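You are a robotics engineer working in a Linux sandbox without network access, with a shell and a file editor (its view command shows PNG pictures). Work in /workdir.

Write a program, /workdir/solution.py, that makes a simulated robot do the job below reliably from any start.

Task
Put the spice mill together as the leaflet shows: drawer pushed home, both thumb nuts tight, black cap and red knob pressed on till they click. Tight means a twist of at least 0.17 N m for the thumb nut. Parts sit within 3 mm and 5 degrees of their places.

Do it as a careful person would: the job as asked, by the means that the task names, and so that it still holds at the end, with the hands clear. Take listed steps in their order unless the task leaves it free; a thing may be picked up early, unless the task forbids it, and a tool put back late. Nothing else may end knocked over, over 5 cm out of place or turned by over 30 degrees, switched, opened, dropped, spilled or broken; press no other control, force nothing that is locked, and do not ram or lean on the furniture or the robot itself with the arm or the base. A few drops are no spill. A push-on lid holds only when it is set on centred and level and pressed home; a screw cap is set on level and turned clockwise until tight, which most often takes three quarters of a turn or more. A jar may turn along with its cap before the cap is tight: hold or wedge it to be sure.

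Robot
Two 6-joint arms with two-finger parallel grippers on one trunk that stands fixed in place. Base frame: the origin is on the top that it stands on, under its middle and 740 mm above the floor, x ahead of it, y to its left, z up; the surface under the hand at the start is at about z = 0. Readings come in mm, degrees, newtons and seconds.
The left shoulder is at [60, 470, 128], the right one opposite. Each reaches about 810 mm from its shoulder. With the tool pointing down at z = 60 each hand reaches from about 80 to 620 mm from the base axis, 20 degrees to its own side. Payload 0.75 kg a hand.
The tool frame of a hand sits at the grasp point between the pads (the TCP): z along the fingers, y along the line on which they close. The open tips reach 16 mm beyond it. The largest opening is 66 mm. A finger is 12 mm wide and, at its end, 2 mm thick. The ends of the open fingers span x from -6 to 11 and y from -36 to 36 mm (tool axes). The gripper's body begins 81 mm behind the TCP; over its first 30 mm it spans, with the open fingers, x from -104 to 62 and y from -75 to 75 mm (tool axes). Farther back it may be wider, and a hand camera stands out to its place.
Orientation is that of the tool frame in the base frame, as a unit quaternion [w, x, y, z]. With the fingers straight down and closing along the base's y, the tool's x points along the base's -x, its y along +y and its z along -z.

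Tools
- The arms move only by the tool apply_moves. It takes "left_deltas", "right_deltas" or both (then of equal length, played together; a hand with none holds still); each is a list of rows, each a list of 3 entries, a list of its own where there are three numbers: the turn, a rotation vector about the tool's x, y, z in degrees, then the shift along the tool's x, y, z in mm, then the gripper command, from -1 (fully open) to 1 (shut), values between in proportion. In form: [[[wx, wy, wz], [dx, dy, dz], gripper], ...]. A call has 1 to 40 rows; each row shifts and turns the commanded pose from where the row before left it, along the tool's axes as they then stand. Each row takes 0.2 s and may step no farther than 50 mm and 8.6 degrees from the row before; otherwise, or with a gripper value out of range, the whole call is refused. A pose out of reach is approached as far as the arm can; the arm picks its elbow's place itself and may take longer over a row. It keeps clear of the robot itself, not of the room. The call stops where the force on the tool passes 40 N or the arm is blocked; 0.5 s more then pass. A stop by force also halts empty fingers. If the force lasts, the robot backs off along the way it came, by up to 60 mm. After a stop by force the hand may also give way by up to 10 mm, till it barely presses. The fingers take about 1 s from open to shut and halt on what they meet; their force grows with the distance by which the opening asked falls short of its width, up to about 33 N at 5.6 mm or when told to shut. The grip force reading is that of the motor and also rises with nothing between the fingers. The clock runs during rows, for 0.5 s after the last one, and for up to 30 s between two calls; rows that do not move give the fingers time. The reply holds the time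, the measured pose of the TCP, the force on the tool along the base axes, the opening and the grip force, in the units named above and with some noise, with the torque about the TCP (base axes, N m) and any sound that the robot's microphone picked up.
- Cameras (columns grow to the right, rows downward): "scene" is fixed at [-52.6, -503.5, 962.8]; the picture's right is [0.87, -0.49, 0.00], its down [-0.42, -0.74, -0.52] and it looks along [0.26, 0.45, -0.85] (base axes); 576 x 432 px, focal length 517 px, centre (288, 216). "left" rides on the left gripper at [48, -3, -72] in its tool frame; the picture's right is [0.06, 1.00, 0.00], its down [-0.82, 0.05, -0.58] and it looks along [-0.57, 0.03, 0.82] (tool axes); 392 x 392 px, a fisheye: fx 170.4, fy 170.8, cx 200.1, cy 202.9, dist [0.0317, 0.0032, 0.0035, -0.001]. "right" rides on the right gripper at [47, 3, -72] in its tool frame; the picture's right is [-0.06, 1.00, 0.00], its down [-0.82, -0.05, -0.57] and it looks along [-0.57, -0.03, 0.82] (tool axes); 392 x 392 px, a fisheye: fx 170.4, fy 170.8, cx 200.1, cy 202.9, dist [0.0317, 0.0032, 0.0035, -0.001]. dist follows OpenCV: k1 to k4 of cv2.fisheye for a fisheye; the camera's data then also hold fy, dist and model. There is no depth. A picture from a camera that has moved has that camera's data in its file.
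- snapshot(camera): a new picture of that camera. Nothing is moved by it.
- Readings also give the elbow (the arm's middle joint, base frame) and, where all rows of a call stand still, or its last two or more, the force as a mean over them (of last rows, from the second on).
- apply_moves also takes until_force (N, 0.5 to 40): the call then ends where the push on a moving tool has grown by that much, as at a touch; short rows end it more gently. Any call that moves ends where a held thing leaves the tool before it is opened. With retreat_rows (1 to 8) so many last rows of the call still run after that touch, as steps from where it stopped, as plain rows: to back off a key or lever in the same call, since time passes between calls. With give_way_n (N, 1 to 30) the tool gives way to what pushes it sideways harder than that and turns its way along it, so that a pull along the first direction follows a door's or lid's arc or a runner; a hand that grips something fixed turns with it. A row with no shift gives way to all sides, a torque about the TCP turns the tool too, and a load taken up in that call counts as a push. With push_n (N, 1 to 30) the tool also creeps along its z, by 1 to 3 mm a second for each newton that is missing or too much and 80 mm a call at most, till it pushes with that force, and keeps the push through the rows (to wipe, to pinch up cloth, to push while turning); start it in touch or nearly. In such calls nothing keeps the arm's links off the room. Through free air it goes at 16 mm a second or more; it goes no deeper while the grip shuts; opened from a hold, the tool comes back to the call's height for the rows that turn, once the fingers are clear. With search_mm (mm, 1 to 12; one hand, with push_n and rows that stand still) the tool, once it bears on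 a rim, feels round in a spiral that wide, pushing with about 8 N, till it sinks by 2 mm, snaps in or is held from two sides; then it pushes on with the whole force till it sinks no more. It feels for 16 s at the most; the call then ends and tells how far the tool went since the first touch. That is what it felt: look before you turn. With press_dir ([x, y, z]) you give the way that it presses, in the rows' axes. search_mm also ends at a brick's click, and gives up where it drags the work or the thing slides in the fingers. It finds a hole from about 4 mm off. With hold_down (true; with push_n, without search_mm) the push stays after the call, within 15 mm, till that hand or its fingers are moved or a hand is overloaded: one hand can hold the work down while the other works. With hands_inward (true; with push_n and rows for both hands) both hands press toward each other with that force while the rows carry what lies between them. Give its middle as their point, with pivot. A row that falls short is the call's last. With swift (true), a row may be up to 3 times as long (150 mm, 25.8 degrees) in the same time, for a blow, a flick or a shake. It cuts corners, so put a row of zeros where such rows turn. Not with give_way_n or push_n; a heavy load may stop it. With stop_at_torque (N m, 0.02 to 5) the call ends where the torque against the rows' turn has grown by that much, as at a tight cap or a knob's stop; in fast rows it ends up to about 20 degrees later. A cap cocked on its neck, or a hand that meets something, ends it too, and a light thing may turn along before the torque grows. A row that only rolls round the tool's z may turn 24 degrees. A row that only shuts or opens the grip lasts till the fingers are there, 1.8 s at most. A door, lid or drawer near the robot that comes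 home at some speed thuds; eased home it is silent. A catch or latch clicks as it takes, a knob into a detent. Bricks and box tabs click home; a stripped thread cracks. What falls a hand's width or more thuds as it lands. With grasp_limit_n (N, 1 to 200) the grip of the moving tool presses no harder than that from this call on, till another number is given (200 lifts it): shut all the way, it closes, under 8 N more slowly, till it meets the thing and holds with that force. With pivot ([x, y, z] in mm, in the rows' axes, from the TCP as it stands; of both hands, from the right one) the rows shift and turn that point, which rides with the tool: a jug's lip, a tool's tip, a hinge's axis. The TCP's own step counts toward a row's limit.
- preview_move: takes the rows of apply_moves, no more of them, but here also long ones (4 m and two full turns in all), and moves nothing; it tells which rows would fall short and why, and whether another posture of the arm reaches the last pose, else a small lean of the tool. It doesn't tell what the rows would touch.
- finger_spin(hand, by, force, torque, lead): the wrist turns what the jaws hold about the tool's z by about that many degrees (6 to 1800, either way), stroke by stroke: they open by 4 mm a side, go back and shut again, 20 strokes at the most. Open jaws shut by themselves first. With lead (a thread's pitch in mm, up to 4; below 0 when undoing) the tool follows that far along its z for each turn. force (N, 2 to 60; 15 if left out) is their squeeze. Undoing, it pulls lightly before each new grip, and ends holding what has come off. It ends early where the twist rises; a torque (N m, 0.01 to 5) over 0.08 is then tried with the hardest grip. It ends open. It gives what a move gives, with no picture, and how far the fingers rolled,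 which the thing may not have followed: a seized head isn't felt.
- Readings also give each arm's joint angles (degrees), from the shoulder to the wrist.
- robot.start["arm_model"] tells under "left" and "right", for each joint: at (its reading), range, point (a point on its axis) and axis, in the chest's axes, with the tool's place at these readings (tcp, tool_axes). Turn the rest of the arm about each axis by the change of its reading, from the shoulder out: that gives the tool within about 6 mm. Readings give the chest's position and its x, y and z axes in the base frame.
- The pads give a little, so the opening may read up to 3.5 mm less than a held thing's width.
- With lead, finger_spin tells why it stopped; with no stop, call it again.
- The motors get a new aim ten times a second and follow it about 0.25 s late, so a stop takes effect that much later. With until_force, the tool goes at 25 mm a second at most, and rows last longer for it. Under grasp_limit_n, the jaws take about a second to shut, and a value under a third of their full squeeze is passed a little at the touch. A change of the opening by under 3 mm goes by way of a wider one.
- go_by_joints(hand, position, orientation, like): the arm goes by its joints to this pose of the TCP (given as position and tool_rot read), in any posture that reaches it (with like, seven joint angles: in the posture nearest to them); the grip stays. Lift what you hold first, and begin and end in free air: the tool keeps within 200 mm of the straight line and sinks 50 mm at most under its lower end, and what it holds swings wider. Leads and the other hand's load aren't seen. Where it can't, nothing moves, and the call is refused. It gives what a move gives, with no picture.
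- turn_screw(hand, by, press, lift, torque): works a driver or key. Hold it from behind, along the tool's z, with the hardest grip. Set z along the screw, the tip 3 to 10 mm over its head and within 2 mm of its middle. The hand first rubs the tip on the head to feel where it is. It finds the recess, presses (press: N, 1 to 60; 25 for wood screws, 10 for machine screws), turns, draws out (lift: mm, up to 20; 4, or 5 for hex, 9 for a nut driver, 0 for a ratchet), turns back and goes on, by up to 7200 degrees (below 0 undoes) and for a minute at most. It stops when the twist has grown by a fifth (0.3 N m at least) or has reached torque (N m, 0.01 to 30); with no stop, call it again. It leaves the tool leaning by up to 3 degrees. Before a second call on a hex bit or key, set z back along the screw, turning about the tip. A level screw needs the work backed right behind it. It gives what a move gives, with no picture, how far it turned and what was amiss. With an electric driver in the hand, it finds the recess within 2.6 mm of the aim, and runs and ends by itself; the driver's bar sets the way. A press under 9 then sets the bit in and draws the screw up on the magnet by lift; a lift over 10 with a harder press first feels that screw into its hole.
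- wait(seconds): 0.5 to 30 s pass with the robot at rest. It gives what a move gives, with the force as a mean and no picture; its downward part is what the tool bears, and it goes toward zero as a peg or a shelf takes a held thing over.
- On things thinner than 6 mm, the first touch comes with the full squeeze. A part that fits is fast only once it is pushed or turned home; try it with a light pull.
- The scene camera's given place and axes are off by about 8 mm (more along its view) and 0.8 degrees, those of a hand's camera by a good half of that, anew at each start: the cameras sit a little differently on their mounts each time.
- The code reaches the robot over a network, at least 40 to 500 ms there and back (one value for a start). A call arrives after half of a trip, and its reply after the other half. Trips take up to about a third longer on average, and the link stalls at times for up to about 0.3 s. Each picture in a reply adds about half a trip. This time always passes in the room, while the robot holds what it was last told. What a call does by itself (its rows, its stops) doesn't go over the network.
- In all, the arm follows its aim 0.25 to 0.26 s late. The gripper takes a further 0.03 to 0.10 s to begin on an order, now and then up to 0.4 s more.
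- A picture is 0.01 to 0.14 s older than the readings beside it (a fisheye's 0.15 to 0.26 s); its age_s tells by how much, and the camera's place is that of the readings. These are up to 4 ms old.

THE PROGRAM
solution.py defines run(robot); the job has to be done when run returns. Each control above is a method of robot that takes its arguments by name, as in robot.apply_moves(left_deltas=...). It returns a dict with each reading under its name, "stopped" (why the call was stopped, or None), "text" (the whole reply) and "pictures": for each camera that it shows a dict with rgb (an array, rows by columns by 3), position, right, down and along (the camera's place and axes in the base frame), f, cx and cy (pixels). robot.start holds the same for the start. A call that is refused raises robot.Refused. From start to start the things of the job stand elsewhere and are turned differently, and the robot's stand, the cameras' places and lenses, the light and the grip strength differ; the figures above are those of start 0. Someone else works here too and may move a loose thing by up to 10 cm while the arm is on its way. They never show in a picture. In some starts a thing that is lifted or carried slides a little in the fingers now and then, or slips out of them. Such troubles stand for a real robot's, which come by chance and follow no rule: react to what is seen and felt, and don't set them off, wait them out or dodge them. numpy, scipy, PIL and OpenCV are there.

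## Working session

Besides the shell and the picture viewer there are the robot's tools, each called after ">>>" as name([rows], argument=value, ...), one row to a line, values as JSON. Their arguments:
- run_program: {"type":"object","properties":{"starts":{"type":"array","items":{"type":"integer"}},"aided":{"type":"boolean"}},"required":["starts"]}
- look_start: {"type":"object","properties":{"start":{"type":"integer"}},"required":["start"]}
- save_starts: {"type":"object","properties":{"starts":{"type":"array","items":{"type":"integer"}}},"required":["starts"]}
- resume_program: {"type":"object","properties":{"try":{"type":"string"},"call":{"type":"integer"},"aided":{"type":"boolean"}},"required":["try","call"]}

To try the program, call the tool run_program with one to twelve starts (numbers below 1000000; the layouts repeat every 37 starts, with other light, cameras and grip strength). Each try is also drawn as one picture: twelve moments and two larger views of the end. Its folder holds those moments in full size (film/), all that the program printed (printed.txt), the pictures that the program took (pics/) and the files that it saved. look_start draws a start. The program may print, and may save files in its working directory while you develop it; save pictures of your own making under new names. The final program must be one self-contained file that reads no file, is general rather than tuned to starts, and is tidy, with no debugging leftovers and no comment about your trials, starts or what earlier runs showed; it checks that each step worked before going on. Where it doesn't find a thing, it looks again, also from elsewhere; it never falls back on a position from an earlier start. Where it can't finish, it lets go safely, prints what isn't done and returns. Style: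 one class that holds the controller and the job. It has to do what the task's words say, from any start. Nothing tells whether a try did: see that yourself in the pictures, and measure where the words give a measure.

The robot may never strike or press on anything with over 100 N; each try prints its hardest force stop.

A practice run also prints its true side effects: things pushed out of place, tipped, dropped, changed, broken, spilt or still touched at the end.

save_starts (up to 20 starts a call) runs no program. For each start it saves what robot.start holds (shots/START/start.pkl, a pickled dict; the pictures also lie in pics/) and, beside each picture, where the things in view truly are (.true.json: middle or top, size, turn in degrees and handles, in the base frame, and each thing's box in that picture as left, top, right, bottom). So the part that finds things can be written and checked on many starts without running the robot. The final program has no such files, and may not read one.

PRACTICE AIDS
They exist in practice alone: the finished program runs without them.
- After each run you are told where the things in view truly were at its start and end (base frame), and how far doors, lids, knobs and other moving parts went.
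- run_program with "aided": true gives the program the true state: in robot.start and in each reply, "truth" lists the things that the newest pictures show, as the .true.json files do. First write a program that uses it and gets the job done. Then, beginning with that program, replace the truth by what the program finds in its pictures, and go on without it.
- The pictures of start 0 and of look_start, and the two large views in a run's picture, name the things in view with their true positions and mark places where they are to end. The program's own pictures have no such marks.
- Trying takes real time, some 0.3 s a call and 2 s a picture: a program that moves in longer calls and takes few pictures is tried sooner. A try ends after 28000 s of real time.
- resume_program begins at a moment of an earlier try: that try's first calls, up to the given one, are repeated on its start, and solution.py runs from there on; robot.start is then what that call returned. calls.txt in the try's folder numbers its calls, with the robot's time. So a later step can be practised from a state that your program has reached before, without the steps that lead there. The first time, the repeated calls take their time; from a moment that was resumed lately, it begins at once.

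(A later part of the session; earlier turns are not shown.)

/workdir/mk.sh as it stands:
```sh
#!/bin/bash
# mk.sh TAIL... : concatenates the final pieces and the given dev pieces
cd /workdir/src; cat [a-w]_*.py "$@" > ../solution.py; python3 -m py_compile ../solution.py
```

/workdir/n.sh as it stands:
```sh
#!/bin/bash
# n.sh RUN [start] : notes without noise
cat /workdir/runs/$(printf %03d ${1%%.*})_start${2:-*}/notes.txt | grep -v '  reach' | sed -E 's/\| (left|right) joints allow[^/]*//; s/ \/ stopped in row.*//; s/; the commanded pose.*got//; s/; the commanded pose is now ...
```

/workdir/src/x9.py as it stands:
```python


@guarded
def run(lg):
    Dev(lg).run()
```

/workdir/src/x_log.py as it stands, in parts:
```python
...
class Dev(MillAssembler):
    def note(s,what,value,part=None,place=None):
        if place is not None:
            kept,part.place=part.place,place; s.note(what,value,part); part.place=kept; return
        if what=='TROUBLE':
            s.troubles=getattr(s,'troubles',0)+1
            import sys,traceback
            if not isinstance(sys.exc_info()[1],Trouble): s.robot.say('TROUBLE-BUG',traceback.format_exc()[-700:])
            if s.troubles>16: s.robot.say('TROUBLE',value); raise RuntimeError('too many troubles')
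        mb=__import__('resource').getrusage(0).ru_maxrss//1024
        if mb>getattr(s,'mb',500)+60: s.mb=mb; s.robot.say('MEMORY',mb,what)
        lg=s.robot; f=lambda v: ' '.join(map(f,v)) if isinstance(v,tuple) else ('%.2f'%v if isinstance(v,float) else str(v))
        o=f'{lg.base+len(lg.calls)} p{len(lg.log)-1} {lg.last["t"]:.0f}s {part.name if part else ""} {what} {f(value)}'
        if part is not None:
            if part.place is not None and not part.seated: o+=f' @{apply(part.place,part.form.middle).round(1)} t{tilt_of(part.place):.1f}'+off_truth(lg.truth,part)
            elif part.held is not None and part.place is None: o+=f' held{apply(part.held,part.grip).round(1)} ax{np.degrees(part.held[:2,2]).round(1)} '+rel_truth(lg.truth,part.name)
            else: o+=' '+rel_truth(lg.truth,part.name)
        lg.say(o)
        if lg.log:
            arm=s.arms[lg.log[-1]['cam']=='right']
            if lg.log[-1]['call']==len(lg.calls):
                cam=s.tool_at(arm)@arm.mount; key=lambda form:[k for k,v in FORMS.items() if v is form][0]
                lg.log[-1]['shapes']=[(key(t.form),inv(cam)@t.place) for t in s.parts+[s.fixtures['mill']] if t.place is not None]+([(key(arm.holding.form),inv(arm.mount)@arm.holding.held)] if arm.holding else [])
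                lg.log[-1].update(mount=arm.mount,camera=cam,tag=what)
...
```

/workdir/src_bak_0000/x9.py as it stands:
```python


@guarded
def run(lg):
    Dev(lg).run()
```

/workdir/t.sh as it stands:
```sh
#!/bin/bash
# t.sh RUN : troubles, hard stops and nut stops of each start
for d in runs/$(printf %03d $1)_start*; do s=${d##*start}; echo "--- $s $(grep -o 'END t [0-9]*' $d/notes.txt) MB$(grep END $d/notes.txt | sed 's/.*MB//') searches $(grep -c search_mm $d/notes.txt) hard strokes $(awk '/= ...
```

View /workdir/runs/046_start132/film.png

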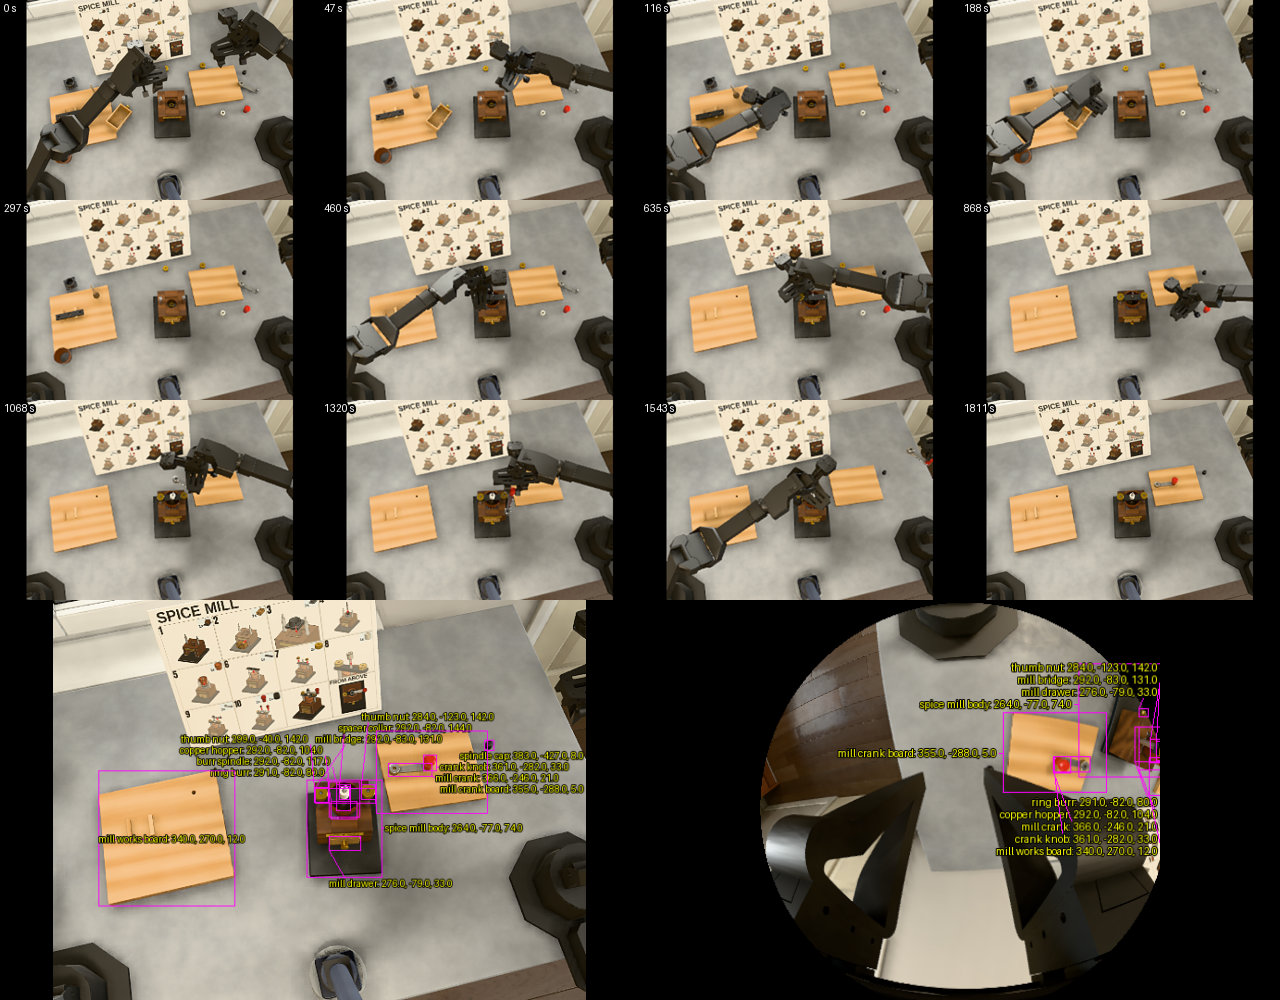

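```bash
cd /workdir; ls runs/046_start132 | head; ls runs/046_start132/pics | wc -l; ls runs/046_start132/pics | tail -3; tail -5 runs/046_start132/calls.txt | cut -c1-200; grep -n -i "snap\b\|click\|thud" runs/046_start132/calls.txt | head
```

```text
calls.txt
film
film.png
pics
printed.txt
solution.py
680
995_right.png
998_right.json
998_right.png
1215 1802.7 s apply_moves
1216 1803.5 s go_by_joints
1217 1804.5 s apply_moves
1218 1806.3 s apply_moves
1219 1810.9 s apply_moves
```

```bash
cd /workdir; awk '$2>1040 && $2<1330' runs/046_start132/calls.txt | awk '{printf "%s:%s:%s ", $1,$2,substr($4,1,1)}'; echo; cat > mont.py <<'EOF'
"""mont.py RUNDIR from to size cols : montage of the program's own pictures"""
import sys,glob,os,cv2,numpy as np
d,a,b,size,cols=sys.argv[1],*map(int,sys.argv[2:6]); step=int(sys.argv[6]) if len(sys.argv)>6 else 1
fs=sorted((int(os.path.basename(f).split('_')[0]),f) for f in glob.glob(f'/workdir/runs/{d}/pics/*.png'))
fs=[(n,f) for n,f in fs if a<=n<=b][::step]; ims=[]
for n,f in fs:
    im=cv2.resize(cv2.imread(f)[50:310,70:330],(size,size)); cv2.putText(im,f'{n}{f.split("_")[-1][0]}',(3,14),0,0.5,(0,255,255),1); ims.append(im)
ims+=[np.zeros_like(ims[0])]*(-len(ims)%cols)
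cv2.imwrite('/workdir/v/a.png',np.vstack([np.hstack(ims[i:i+cols]) for i in range(0,len(ims),cols)])); print(len(fs))
EOF
```

```text
709:1040.9:a 710:1041.0:s 711:1043.8:a 712:1043.9:s 713:1046.9:a 714:1047.0:s 715:1049.9:a 716:1050.0:s 717:1055.0:a 718:1058.4:a 719:1058.5:s 720:1059.8:a 721:1061.4:a 722:1062.6:a 723:1062.7:s 724:1064.1:a 725:1065.7:a 726:1066.9:a 727:1068.1:a 728:1069.7:a 729:1070.9:a 730:1071.0:s 731:1072.5:a 732:1074.1:a 733:1075.3:a 734:1075.4:s 735:1077.5:a 736:1077.6:s 737:1080.7:a 738:1081.5:g 739:1081.6:s 740:1084.9:a 741:1085.7:g 742:1085.8:s 743:1089.0:a 744:1089.8:g 745:1089.9:s 746:1091.0:g 747:1092.8:a 748:1096.7:a 749:1096.8:s 750:1097.9:a 751:1099.0:a 752:1100.0:a 753:1101.6:a 754:1102.4:g 755:1103.4:a 756:1105.2:a 757:1106.5:a 758:1110.4:a 759:1110.5:s 760:1116.3:a 761:1116.4:s 762:1123.8:a 763:1123.9:s 764:1129.9:a 765:1130.0:s 766:1133.5:a 767:1133.6:s 768:1140.0:a 769:1140.1:s 770:1142.0:a 771:1145.8:a 772:1145.8:s 773:1147.1:a 774:1148.3:a 775:1149.3:a 776:1149.4:s 777:1151.0:a 778:1151.9:g 779:1151.9:s 780:1153.0:a 781:1154.6:a 782:1154.7:s 783:1160.2:a 784:1160.3:s 785:1161.5:a 786:1163.0:a 787:1164.2:a 788:1164.3:s 789:1165.7:a 790:1167.2:a 791:1168.4:a 792:1168.5:s 793:1169.8:a 794:1171.4:a 795:1172.6:a 796:1172.7:s 797:1174.7:a 798:1174.7:s 799:1177.9:a 800:1178.7:g 801:1178.8:s 802:1182.0:a 803:1182.8:g 804:1182.9:s 805:1186.0:a 806:1186.8:g 807:1186.9:s 808:1188.2:g 809:1189.7:a 810:1195.8:a 811:1199.8:a 812:1199.8:s 813:1202.5:a 814:1202.6:s 815:1205.3:a 816:1205.4:s 817:1208.3:a 818:1208.4:s 819:1213.3:a 820:1217.8:a 821:1217.8:s 822:1219.3:a 823:1220.9:a 824:1222.1:a 825:1222.2:s 826:1223.5:a 827:1225.1:a 828:1226.3:a 829:1226.3:s 830:1228.3:a 831:1228.3:s 832:1231.5:a 833:1232.3:g 834:1232.3:s 835:1235.5:a 836:1236.3:g 837:1236.4:s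 838:1239.5:a 839:1240.3:g 840:1240.4:s 841:1241.5:g 842:1243.2:a 843:1249.1:a 844:1249.1:s 845:1250.2:a 846:1251.4:a 847:1252.4:a 848:1254.0:a 849:1254.8:g 850:1255.8:a 851:1257.6:a 852:1258.8:a 853:1261.4:a 854:1261.5:s 855:1266.9:a 856:1267.0:s 857:1272.1:a 858:1272.2:s 859:1278.8:a 860:1278.8:s 861:1282.5:a 862:1282.6:s 863:1287.0:a 864:1287.1:s 865:1288.9:a 866:1291.1:a 867:1291.2:s 868:1292.5:a 869:1293.7:a 870:1294.6:a 871:1294.7:s 872:1296.4:a 873:1297.2:g 874:1297.2:s 875:1298.3:a 876:1299.9:a 877:1300.0:s 878:1305.6:a 879:1305.7:s 880:1306.9:a 881:1308.5:a 882:1309.7:a 883:1309.7:s 884:1311.1:a 885:1312.7:a 886:1313.9:a 887:1314.0:s 888:1315.3:a 889:1316.9:a 890:1318.1:a 891:1318.2:s 892:1320.3:a 893:1320.3:s 894:1323.5:a 895:1324.3:g 896:1324.4:s 897:1327.7:a 898:1328.5:g 899:1328.5:s 
```

```bash
cd /workdir; python3 mont.py 046_start132 716 900 160 9
```

```text
57
```

View /workdir/v/a.png

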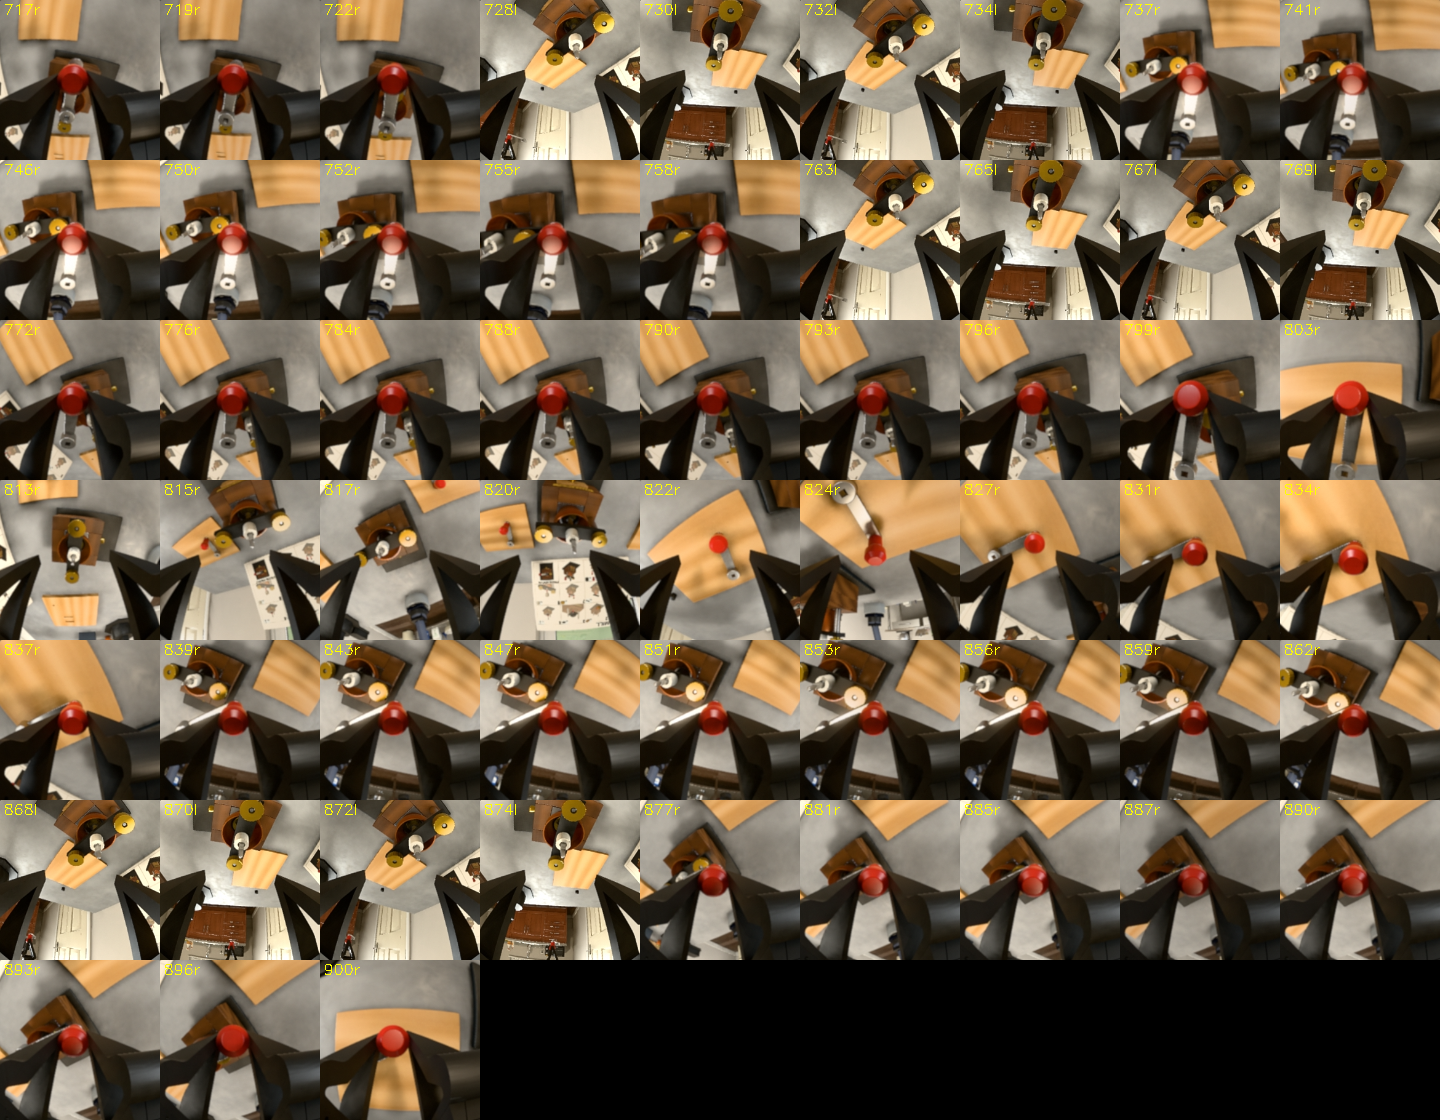

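```bash
cd /workdir; python3 mont.py 046_start132 570 716 160 9
```

```text
34
```

View /workdir/v/a.png

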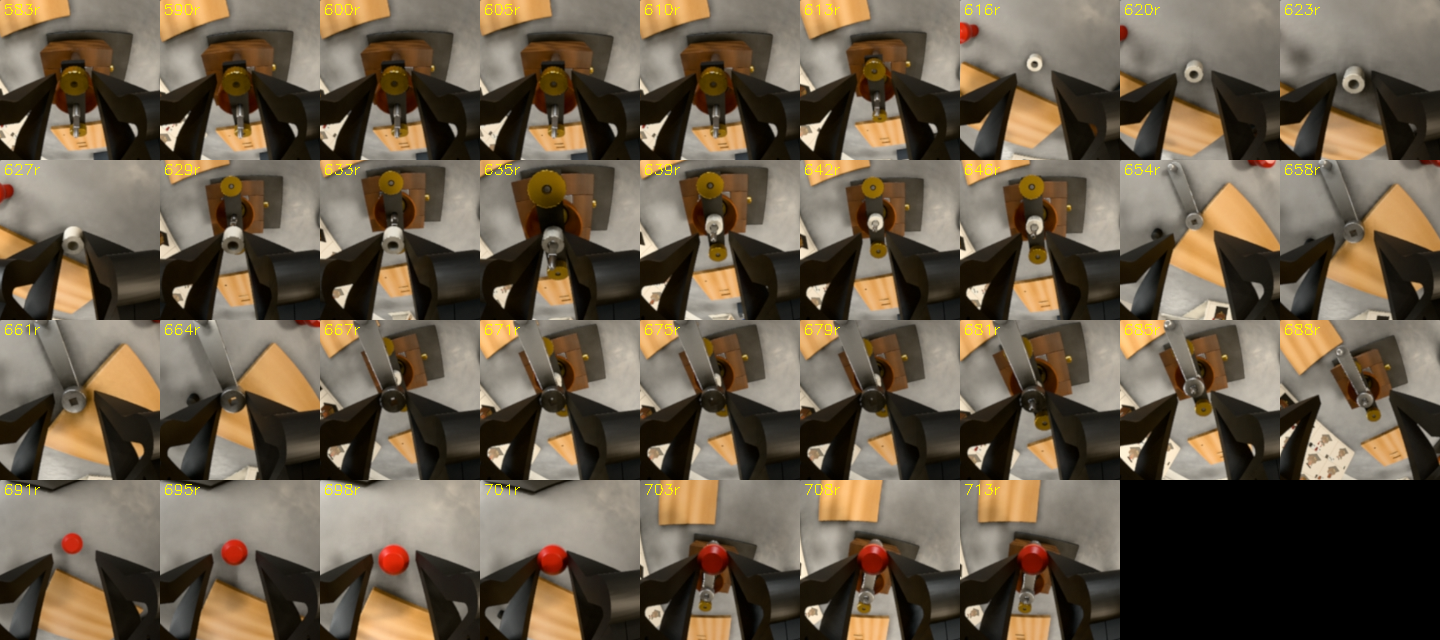

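```bash
cd /workdir; python3 mont.py 046_start132 701 722 400 4; for n in 708 713 717 719 722; do python3 -c "
import json;d=json.load(open('runs/046_start132/pics/${n}_right.json'));print($n,[round(v,1) for v in d['position']],[round(v,2) for v in d['along']])"; done; sed -n 655,712p runs/046_start132/calls.txt | awk '{printf "%s:%s:%s ", $1,$2,substr($4,1,1)}'
```

```text
7
708 [282.0, -185.7, 283.3] [-0.02, 0.47, -0.88]
713 [280.0, -188.7, 284.2] [-0.01, 0.48, -0.88]
717 [282.6, -185.5, 281.6] [-0.02, 0.48, -0.88]
719 [279.5, -192.5, 278.3] [0.01, 0.5, -0.86]
722 [281.1, -192.9, 263.4] [0.01, 0.5, -0.87]
655:957.2:a 656:958.4:a 657:958.5:s 658:959.9:a 659:961.5:a 660:962.7:a 661:962.8:s 662:964.2:a 663:965.8:a 664:967.0:a 665:967.1:s 666:969.1:a 667:969.1:s 668:974.2:a 669:975.0:g 670:975.1:s 671:976.1:g 672:977.7:a 673:981.1:a 674:982.4:a 675:986.3:a 676:986.4:s 677:989.3:a 678:989.4:s 679:992.2:a 680:992.3:s 681:995.2:a 682:995.3:s 683:1000.4:a 684:1005.6:a 685:1005.7:s 686:1006.9:a 687:1008.5:a 688:1009.6:a 689:1009.7:s 690:1011.1:a 691:1012.8:a 692:1014.0:a 693:1014.1:s 694:1015.4:a 695:1017.0:a 696:1018.2:a 697:1018.3:s 698:1020.3:a 699:1020.3:s 700:1023.6:a 701:1024.4:g 702:1024.5:s 703:1027.7:a 704:1028.5:g 705:1028.5:s 706:1029.5:g 707:1031.7:a 708:1036.9:a 709:1040.9:a 710:1041.0:s 711:1043.8:a 712:1043.9:s 
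```

View /workdir/v/a.png

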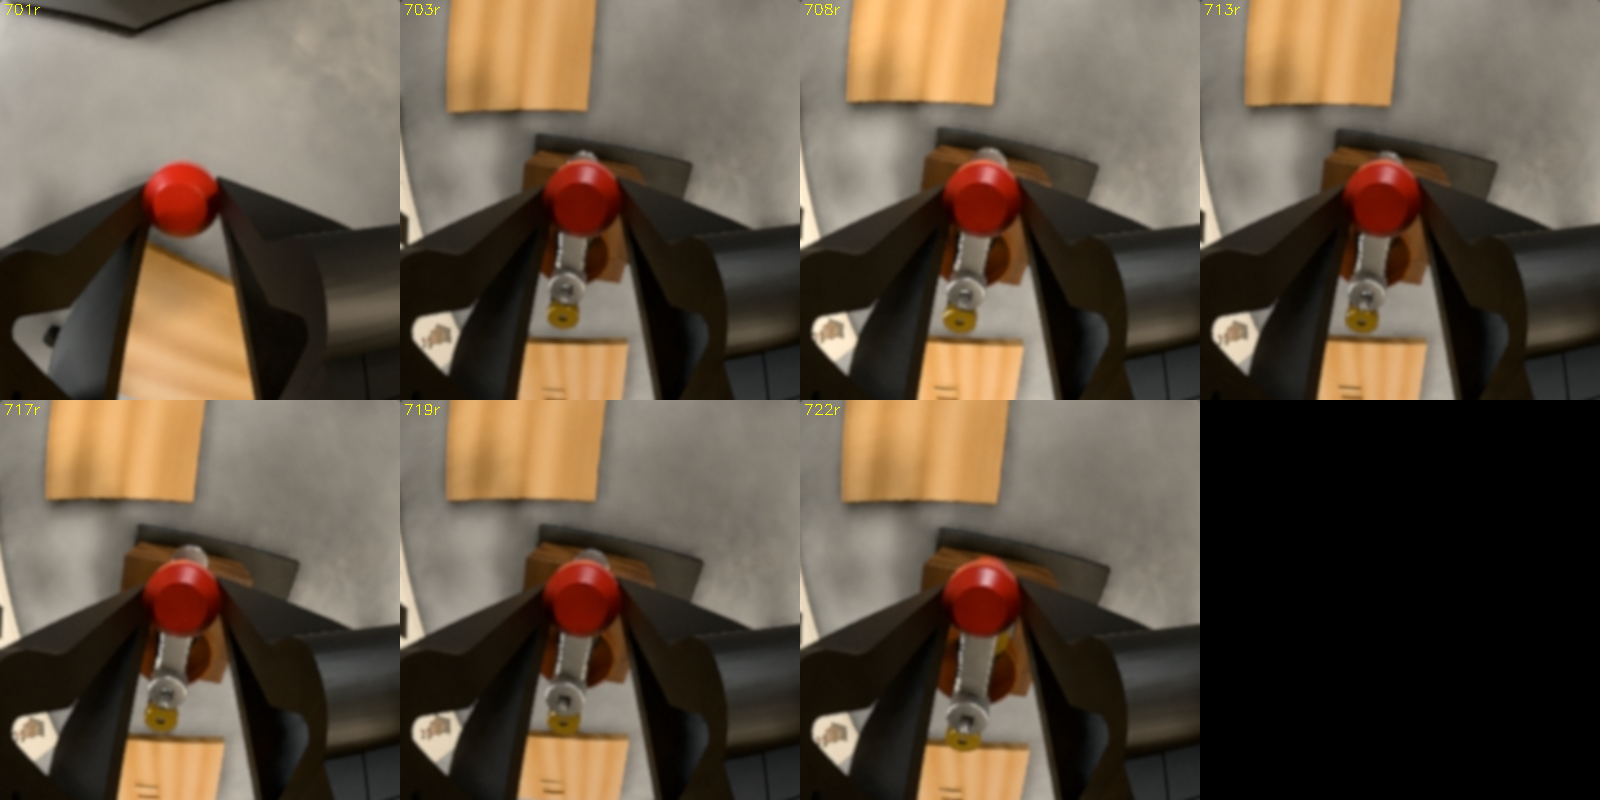

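```bash
cd /workdir; cp solution.py final_046.py; sed -i 's/if s.troubles>16/if s.troubles>9/' src/x_log.py; ./mk.sh x_log.py x9.py
```

```text
(no output)
```

>>> run_program(starts=[132,131], aided=true)

```text
start 132: the program ran to its end; ended at 1429 s after 969 calls; force stops 0; side effects: none; picture: runs/047_start132/film.png
truly, at the start (base frame, mm): spice mill body middle [264.0, -76.0, 74.0], turned -101.0 degrees; mill drawer middle [303.0, 122.0, 29.0], turned 42.0 degrees; ring burr middle [501.0, 300.0, 13.0], turned 101.0 degrees; burr spindle middle [415.0, 200.0, 67.0], turned -90.0 degrees; copper hopper middle [198.0, 354.0, 23.0], turned 76.0 degrees; mill bridge middle [355.0, 313.0, 29.0], turned -90.0 degrees; spacer collar middle [228.0, -278.0, 9.0], turned 134.0 degrees; mill crank middle [311.0, -418.0, 16.0], turned -128.0 degrees; thumb nut middle [477.0, -105.0, 7.0], turned -178.0 degrees; thumb nut middle [455.0, -263.0, 7.0], turned -138.0 degrees; spindle cap middle [383.0, -427.0, 8.0], turned -38.0 degrees; crank knob middle [219.0, -374.0, 18.0], turned 153.0 degrees; mill crank board middle [355.0, -288.0, 5.0], turned -94.0 degrees; mill works board middle [340.0, 270.0, 12.0], turned -90.0 degrees; spice mill leaflet middle [615.0, -18.0, 133.0], turned -90.0 degrees
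truly, at the end (base frame, mm): spice mill body middle [264.0, -76.0, 74.0], turned -101.0 degrees; mill drawer middle [275.0, -79.0, 33.0], turned -101.0 degrees; ring burr middle [291.0, -81.0, 80.0], turned 79.0 degrees; burr spindle middle [291.0, -81.0, 117.0], turned 171.0 degrees; copper hopper middle [291.0, -81.0, 104.0], turned -150.0 degrees; mill bridge middle [291.0, -82.0, 131.0], turned 79.0 degrees; mill crank middle [285.0, -115.0, 161.0], turned -99.0 degrees; thumb nut middle [299.0, -40.0, 142.0], turned -147.0 degrees; thumb nut middle [283.0, -123.0, 142.0], turned 108.0 degrees; spindle cap middle [291.0, -81.0, 176.0], turned 135.0 degrees; crank knob middle [279.0, -151.0, 172.0], turned 86.0 degrees; shipping label middle [245.0, 570.0, 75.0], turned -90.0 degrees; label feeder middle [271.0, 570.0, 38.0], turned -90.0 degrees; mill crank board middle [355.0, -287.0, 5.0], turned -94.0 degrees; marmalade jar middle [120.0, 625.0, 26.0], turned -90.0 degrees; mill works board middle [340.0, 270.0, 12.0], turned -90.0 degrees
The spice mill is put together.

start 131: the program ran to its end; ended at 1381 s after 807 calls; force stops 0; side effects: none; picture: runs/047_start131/film.png
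truly, at the start (base frame, mm): spice mill body middle [392.0, 140.0, 74.0], turned -101.0 degrees; mill drawer middle [200.0, 6.0, 18.0], turned -118.0 degrees; ring burr middle [212.0, 504.0, 17.0], turned 59.0 degrees; burr spindle middle [415.0, 300.0, 67.0], turned -90.0 degrees; copper hopper middle [395.0, 531.0, 23.0], turned 92.0 degrees; mill bridge middle [355.0, 413.0, 29.0], turned -90.0 degrees; spacer collar middle [338.0, -87.0, 9.0], turned 158.0 degrees; mill crank middle [409.0, -322.0, 11.0], turned 34.0 degrees; thumb nut middle [206.0, -118.0, 7.0], turned 147.0 degrees; thumb nut middle [453.0, -236.0, 7.0], turned -163.0 degrees; spindle cap middle [394.0, -8.0, 8.0], turned 63.0 degrees; crank knob middle [389.0, -423.0, 18.0], turned -122.0 degrees; mill works board middle [340.0, 370.0, 12.0], turned -90.0 degrees; mill crank board middle [298.0, -233.0, 5.0], turned -87.0 degrees; spice mill leaflet middle [619.0, 123.0, 133.0], turned -90.0 degrees
truly, at the end (base frame, mm): spice mill body middle [392.0, 140.0, 74.0], turned -101.0 degrees; mill drawer middle [403.0, 137.0, 33.0], turned -102.0 degrees; ring burr middle [419.0, 135.0, 80.0], turned 169.0 degrees; burr spindle middle [420.0, 134.0, 117.0], turned 168.0 degrees; copper hopper middle [420.0, 135.0, 104.0], turned 124.0 degrees; mill bridge middle [419.0, 135.0, 131.0], turned -101.0 degrees; spacer collar middle [420.0, 135.0, 144.0], turned 149.0 degrees; mill crank middle [413.0, 100.0, 162.0], turned -102.0 degrees; thumb nut middle [410.0, 93.0, 142.0], turned 95.0 degrees; thumb nut middle [427.0, 176.0, 142.0], turned 140.0 degrees; spindle cap middle [420.0, 134.0, 176.0], turned 116.0 degrees; crank knob middle [406.0, 65.0, 172.0], turned 7.0 degrees; shipping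 label middle [245.0, 670.0, 75.0], turned -90.0 degrees; mill works board middle [340.0, 370.0, 12.0], turned -90.0 degrees; label feeder middle [271.0, 670.0, 38.0], turned -90.0 degrees; mill crank board middle [298.0, -233.0, 5.0], turned -87.0 degrees
The spice mill is put together.
```

```bash
cd /workdir; ./t.sh 47; for s in 132 131; do awk '/===== red knob/,/===== black cap/' runs/047_start$s/notes.txt | grep -v "reach\|close_in\|CHECK" | cut -c1-215 | tail -16; done
```

```text
--- 131 END t 1380 MB 963 searches 4 hard strokes 3/5 3/5 
99 p42 209s TROUBLE the drawer slipped out of the fingers
MEMORY 963 plan
671 p170 1172s TROUBLE the crank slipped out of the fingers
--- 132 END t 1428 MB 512 searches 3 hard strokes 3/3 3/6 
99 p42 195s TROUBLE the drawer slipped out of the fingers
441 p121 670s TROUBLE the thumb nut slipped out of the fingers
483 p132 730s TROUBLE the thumb nut is no longer there
637 p187 964s TROUBLE the thumb nut has turned in the fingers
 call 640 {} STOP r17: the held thing left the tool / heard: thud
640 p187 972s TROUBLE the thumb nut slipped out of the fingers
880 p244 1300s TROUBLE the red knob has turned in the fingers
===== red knob
894 p246 1320s crank crank 0.55 0.28 0.51 true[ 36.4  -0.  161. ] y1 t4
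896 p247 1323s red knob first 0.40 @[ 427.  -118.9   15.8] t6.9 err[-1.  1. -2.] T0
898 p248 1329s red knob second 0.36 @[ 428.6 -119.9   17.2] t0.0 err[ 1.  0. -1.] T0
898 p248 1329s  plan 0.26 right True 0.00
901 p249 1333s red knob check 0.40 @[ 429.1 -119.8   17.8] t0.3 err[ 1.  0. -0.] T0
906 p250 1338s red knob check 0.44 @[ 428.3 -120.1   16.9] t0.2 err[ 0. -0. -1.] T0
   call 907 apply_moves {'until_force': 35} STOP None | right joints allow a turn about the tool's z of: [140.0, -200.0]
   call 908 apply_moves {'until_force': 15} STOP None | right joints allow a turn about the tool's z of: [140.0, -200.0]
910 p251 1342s red knob check 0.44 @[ 429.  -120.    18.2] t0.9 err[1. 0. 0.] T0
911 p251 1343s red knob shut 23.10 @[ 429.  -120.    18.2] t0.9 err[1. 0. 0.] T0
913 p252 1345s red knob held 0.36 held[ 2.6 -0.1  8.1] ax[0.3 0.5] true[ 11.7 142.9  49. ] y19 t0
915 p253 1351s red knob measure 0.32 0.25 [ 1.05 -2.04 32.71] [-0.03  1.06 -1.26] held[ 2.3 -0.1  7.6] ax[0.1 0.5] true[ 73.9   1.1 204. ] y-174 t4
919 p254 1355s red knob measure 0.33 0.26 [ 0.28  0.28 -0.64] [ 0.54 -0.34  0.23] held[ 2.3 -0.   7.5] ax[-0.1  0.3] true[ 74.7   2.3 190. ] y-173 t3
   call 920 apply_moves {'until_force': np.float64(12.727564927611034)} STOP None | right joints allow a turn about the tool's z of: [300.0, -40.0] / heard: snap
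===== black cap
===== red knob
725 p184 1250s crank crank 0.80 0.32 -0.07 true[ 35.3   0.7 161. ] y0 t4
725 p184 1250s  plan 4.24 right True 30.00
729 p185 1260s red knob check 0.54 @[ 391.  -425.8   18.5] t0.1 err[ 2. -3.  0.] T0
733 p186 1264s red knob check 0.51 @[ 391.1 -425.3   18.7] t0.5 err[ 2. -2.  1.] T0
740 p187 1272s red knob check 0.50 @[ 391.3 -425.2   18.9] t0.6 err[ 2. -2.  1.] T0
   call 741 apply_moves {'until_force': 35} STOP None | right joints allow a turn about the tool's z of: [60.0, -290.0]
743 p188 1275s red knob check 0.52 @[ 391.1 -425.1   19.1] t0.6 err[ 2. -2.  1.] T0
744 p188 1277s red knob shut 23.40 @[ 391.1 -425.1   19.1] t0.6 err[ 2. -2.  1.] T0
746 p189 1279s red knob held 0.57 held[ 2.5 -0.   9.6] ax[-28.9  -0.1] 
748 p190 1285s red knob measure 0.46 0.38 [-3.62 -1.27 29.16] [ 0.86 -0.38  1.13] held[ 1.8 -0.2 10. ] ax[-29.1   0.2] true[ 70.4  -1.6 199. ] y109 t4
752 p191 1289s red knob measure 0.46 0.38 [ 0.3  -0.08  1.25] [-0.34 -0.4  -0.3 ] held[ 1.6 -0.2 10.1] ax[-29.3   0.5] true[ 74.1   0.1 190. ] y108 t4
   call 753 apply_moves {'until_force': np.float64(35.95194293998246)} STOP None | right joints allow a turn about the tool's z of: [180.0, -160.0]
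754 p192 1292s red knob measure 0.43 0.39 [ 1.69  1.25 -0.41] [ 0.54  0.74 -0.74] held[ 1.5 -0.1 10.2] ax[-29.5   0.8] true[ 73.1  -0.  173. ] y108 t5
   call 755 apply_moves {'push_n': 9, 'press_dir': [0.5712148631596907, -0.02636254444637593, 0.8203771061870075]} STOP None | right joints allow a turn about the tool's z of: [180.0, -160.0] / heard: snap
===== black cap
```

```bash
cd /workdir; awk '/===== red knob/{n++} n==1' runs/047_start132/notes.txt | grep -v "reach\|close_in\|CHECK" | cut -c1-215 | sed 's/right joints allow[^/]*//' | head -30; echo; awk '/===== red knob/{n++} n==1' runs/047_start131/notes.txt | head -0; cat > /tmp/q.py <<'EOF'
import glob,re,numpy as np
for f in sorted(glob.glob('/workdir/runs/04[3457]*/notes.txt')):
    o=[]
    for l in open(f):
        m=re.match(r'\d+ p\d+ \d+s red knob measure (\S+) (\S+) \[(.*?)\] \[(.*?)\] held\[(.*?)\] ax\[(.*?)\](?: true\[(.*?)\])?',l)
        if m:
            v=np.array(m[3].split(),float); ax=np.array(m[6].split(),float); t=np.array(m[7].split(),float) if m[7] else np.zeros(3)
            o.append(f"({v[0]:.0f},{v[1]:.0f},{v[2]:.0f}|{t[0]:.0f},{t[1]:.0f},{t[2]:.0f})"); last=(m[1],m[2],ax[0])
        elif 'heard: snap' in l and o and o[-1]!='C': o.append('C')
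        elif 'TROUBLE' in l and 'knob' in l: o.append('T')
    print(f.split('/')[-2][1:].replace('_start','.'),last,' '.join(o[1:]))
EOF
python3 /tmp/q.py
```

```text
===== red knob
848 p234 1263s crank crank 0.45 0.28 -0.58 true[ 35.4  -0.2 161. ] y1 t5
848 p234 1263s  plan 0.90 right True -10.00
851 p235 1268s red knob check 0.47 @[ 221.4 -375.6   16.3] t0.3 err[ 2. -2. -2.] T0
855 p236 1272s red knob check 0.42 @[ 221.8 -375.3   17.2] t0.2 err[ 3. -1. -1.] T0
   call 856 apply_moves {'until_force': 35} STOP None | 
858 p237 1274s red knob check 0.41 @[ 221.5 -375.2   18.1] t0.5 err[ 3. -1.  0.] T0
859 p237 1275s red knob shut 23.20 @[ 221.5 -375.2   18.1] t0.5 err[ 3. -1.  0.] T0
861 p238 1277s red knob held 0.34 held[ 4.  -0.1  8.7] ax[9.9 0.2] 
863 p239 1281s  wide 0.22 0.27 0.41
863 p239 1281s red knob measure 0.22 0.29 [-2.57 -4.21 27.28] [-0.04 -0.23 -1.6 ] held[ 4.1 -0.1  8.6] ax[9.7 0.4] true[ 70.2  -0.6 199. ] y-38 t2
867 p240 1285s  wide 0.26 0.26 0.41
867 p240 1285s red knob measure 0.26 0.27 [ 1.23  0.06 -0.17] [0.15 0.49 1.68] held[ 4.1 -0.1  8.5] ax[9.6 0.4] true[ 65.9   0.6 192. ] y-36 t2
871 p241 1290s  wide 0.24 0.25 0.41
871 p241 1290s red knob measure 0.24 0.28 [-0.69  0.43 -0.38] [-0.63  0.07 -1.46] held[ 4.  -0.1  8.8] ax[9.4 0.6] true[ 66.   -0.4 192. ] y-38 t1
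875 p242 1294s  wide 0.28 0.28 0.41
875 p242 1294s red knob measure 0.28 0.27 [0.44 1.48 0.3 ] [-0.04 -0.12 -0.79] held[ 4.  -0.1  8.7] ax[9.2 0.7] true[ 65.9   0.6 192. ] y-37 t2
   call 876 apply_moves {'until_force': np.float64(12.277783625727754)} STOP stopped in row 5 (right hand): the force on the tool changed by as much as was asked; the commanded pose now lies on the row's line, as fa
877 p243 1296s  wide 0.17 0.31 0.41
877 p243 1296s red knob measure 0.31 0.32 [-1.15 -1.8  10.67] [-10.29   1.16   1.41] held[ 3.5 -0.3  8.1] ax[-0.4 -0.3] true[ 68.2  -1.  187. ] y-36 t7
   call 878 apply_moves {'push_n': 8, 'press_dir': [-0.13201376639337006, -0.009293493458010994, 0.991204316204274], 'search_mm': 3} STOP stopped in row 2 (right hand): it sank and bears again, or is held from two s
880 p244 1300s  wide 0.16 0.36 0.41
880 p244 1300s red knob measure 0.36 0.29 [ 0.56 -4.46  3.92] [-24.1    0.84   1.23] held[ 3.2 -0.2  7.8] ax[-13.3   0. ] true[ 67.   -0.2 178. ] y-37 t20
880 p244 1300s  TROUBLE the red knob has turned in the fingers

43.29 ('0.55', '0.34', np.float64(28.5)) (-0,1,-1|74,1,190) (-1,0,0|74,2,191) (1,0,6|71,1,179) C
43.33 ('0.56', '0.31', np.float64(28.1)) (-1,-1,-0|72,-0,191) (1,-1,0|72,1,192) (0,2,1|70,1,192) (-0,-1,5|72,-1,179) C
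43.34 ('0.37', '0.24', np.float64(7.2)) (-1,0,-0|68,1,188) (-0,0,-1|68,0,188) (1,1,12|68,0,185) C
43.35 ('0.40', '0.35', np.float64(-0.6)) (-0,0,1|71,2,191) C
43.36 ('0.43', '0.42', np.float64(8.9)) (0,0,2|71,1,192) C
43.5 ('0.38', '0.39', np.float64(0.5)) (-0,0,-0|73,2,189) (1,2,-2|71,2,172) C
44.37 ('0.30', '0.25', np.float64(9.8)) (1,2,2|68,-2,187) (1,3,2|68,-2,187) (0,0,2|68,-6,187) (1,4,16|68,-4,185) (8,-6,11|70,0,178) T (2,3,34|72,-8,199) (-2,4,1|67,-10,186) (-0,1,0|67,-12,186) (0,-1,1|67,-14,186) (-1,0,17|66,-14,185) (4,-3,8|70,-18,177) (1,5,7|68,-14,176) C
44.38 ('0.38', '0.31', np.float64(-20.0)) (0,-0,-1|70,3,190) C
44.40 ('0.42', '0.44', np.float64(19.7)) (1,1,0|70,0,191) (0,-1,1|71,-2,191) (-0,-2,0|70,-1,191) (1,-1,-1|70,0,172) C
44.43 ('0.44', '0.30', np.float64(-20.2)) (-0,0,0|75,-2,190) (2,2,-0|74,-3,172) C
44.46 ('0.46', '0.33', np.float64(-19.9)) (1,-1,1|73,12,190) (0,-1,1|73,12,190) (1,-1,0|73,10,190) (1,1,-0|72,12,173) C
44.47 ('0.41', '0.32', np.float64(0.3)) (0,1,-2|73,0,187) (-1,0,-0|72,0,189) (-1,-1,0|71,-0,189) C
45.39 ('0.44', '0.28', np.float64(43.6)) (1,0,0|75,2,191) (0,-1,0|74,1,192) (0,-0,-1|76,1,190) (-1,-1,-1|73,1,175) C
45.41 ('0.35', '0.33', np.float64(-0.9)) (-1,-1,0|70,-2,192) (-1,1,-2|71,-2,190) (0,0,1|72,-3,192) C
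45.44 ('0.42', '0.36', np.float64(-19.2)) (-2,1,3|71,-1,193) (-0,-1,1|72,0,192) (-0,0,2|71,1,193) (1,-1,-1|70,2,172) C
45.48 ('0.45', '0.26', np.float64(-20.0)) (0,0,3|71,-1,193) C
45.50 ('0.31', '0.31', np.float64(0.6)) (2,0,-0|70,-1,187) (-2,-0,-2|70,1,185) (1,-1,-0|69,-2,187) C
45.51 ('0.41', '0.29', np.float64(0.2)) (1,1,2|72,-0,190) (-0,0,-1|73,-1,188) C
47.131 ('0.43', '0.39', np.float64(-29.5)) (0,-0,1|74,0,190) (2,1,-0|73,-0,173) C
47.132 ('0.33', '0.26', np.float64(-0.1)) (1,0,-0|66,1,192) (-1,0,-0|66,-0,192) (0,1,0|66,1,192) (-1,-2,11|68,-1,187) (1,-4,4|67,-0,178) T (1,-2,33|74,1,204) (0,0,-1|75,2,190) C
```

```bash
cd /workdir; cat sh.py; cat bench.py; ls b_*.py; python3 sh.py 047.132 239,240,242,243,244,253 520 3
```

```text
"""sh.py RUN idxs [size] [cols] [crop] : logged pictures with the fitted outlines"""
from off import *
d=load(sys.argv[1]); idx=eval(sys.argv[2]); size=int(sys.argv[3]) if sys.argv[3:] else 500; cols=int(sys.argv[4]) if sys.argv[4:] else 3
crop=eval(sys.argv[5]) if sys.argv[5:] else (60,50,340,330); ims=[]
for i in idx:
    l=d['log'][i]; v=prepare(l['pic'])
    sh=[(globals()[k],p) for k,p in l.get('shapes',[]) if norm(p[:3,3])<330 and p[2,3]>0] if not sys.argv[6:] else []
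    im=draw(v,sh,crop=crop,size=size); cv2.putText(im,f"{i} {l['tag']}",(3,14),0,.5,(0,255,255)); ims.append(im)
mont(ims,cols)
"""logged pictures at the mill with the state before each: build with python3 bench.py"""
from off import *
import re,os,io,copy
def mill_before(d,i):
    for l in d['log'][i-1::-1]:
        if 'shapes' in l: return l['camera']@[p for k,p in l['shapes'] if k=='MILL'][0]
def state(c):
    u=U(io.BytesIO(c['ck'])); u.robot=None; v,_=u.load(); m=Dev.__new__(Dev); vars(m).update(v); m.note=lambda *a:None
    m.robot=Replay(dict(start=None)); m.d=dict(log=[c['l']]); m.move_mill(c['mill'])
    return m,m.parts[c['k']],logged_view(m,0)
def items(what): 
    for f in sorted(glob.glob('/tmp/bench/*.pkl')):
        for c in pickle.load(open(f,'rb')):
            if re.search(what,c['name']+' '+c['what']): yield c
if __name__=='__main__':
    os.makedirs('/tmp/bench',exist_ok=True)
    for f in sorted(glob.glob('runs/%s_*/notes.txt'%sys.argv[1])):
        run=f.split('/')[1]; r,s=run.split('_start'); out=[]; ck=None; d=None
        for l in open(f):
            if l.startswith('CHECKPOINT'): ck=l.split()[1]; blob=open(f'runs/{run}/ck_{ck}.pkl','rb').read()
            mt=re.match(r'\d+ p(\d+) \S+ ([a-z ]+) (inspect|measure|held|check|shut) (.*)',l)
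            if mt and ck and ck.isdigit():
                d=d or load(f'{int(r)}.{s}'); i=int(mt[1]); e=d['log'][i]
                names=[p.name for p in part_list()]; k=int(ck) if int(ck)<11 else names.index(mt[2])
                if mt[2]!=names[k] or 'shapes' not in e: continue
                e={k:v for k,v in e.items()}; e['pic']={k:v for k,v in e['pic'].items()}
                out.append(dict(run=f'{int(r)}.{s}',i=i,name=mt[2],what=mt[3],line=l.strip(),k=k,last=ck=='11',ck=blob,l=e,mill=mill_before(d,i)))
        pickle.dump(out,open(f'/tmp/bench/{run}.pkl','wb')); print(run,len(out),end='; ')
b_cap.py
b_chk.py
b_crank.py
b_crank2.py
b_crank3.py
b_err.py
b_held.py
b_ins.py
b_knob.py
b_mill.py
b_nut.py
b_search.pyTraceback (most recent call last):
  File "/workdir/sh.py", line 2, in <module>
    from off import *
  File "/workdir/off.py", line 3, in <module>
    from mont import mont,load
  File "/workdir/mont.py", line 3, in <module>
    d,a,b,size,cols=sys.argv[1],*map(int,sys.argv[2:6]); step=int(sys.argv[6]) if len(sys.argv)>6 else 1
                    ^^^^^^^^^^^^^^^^^^^^^^^^^^^^^^^^^^^
ValueError: invalid literal for int() with base 10: '239,240,242,243,244,253'
```

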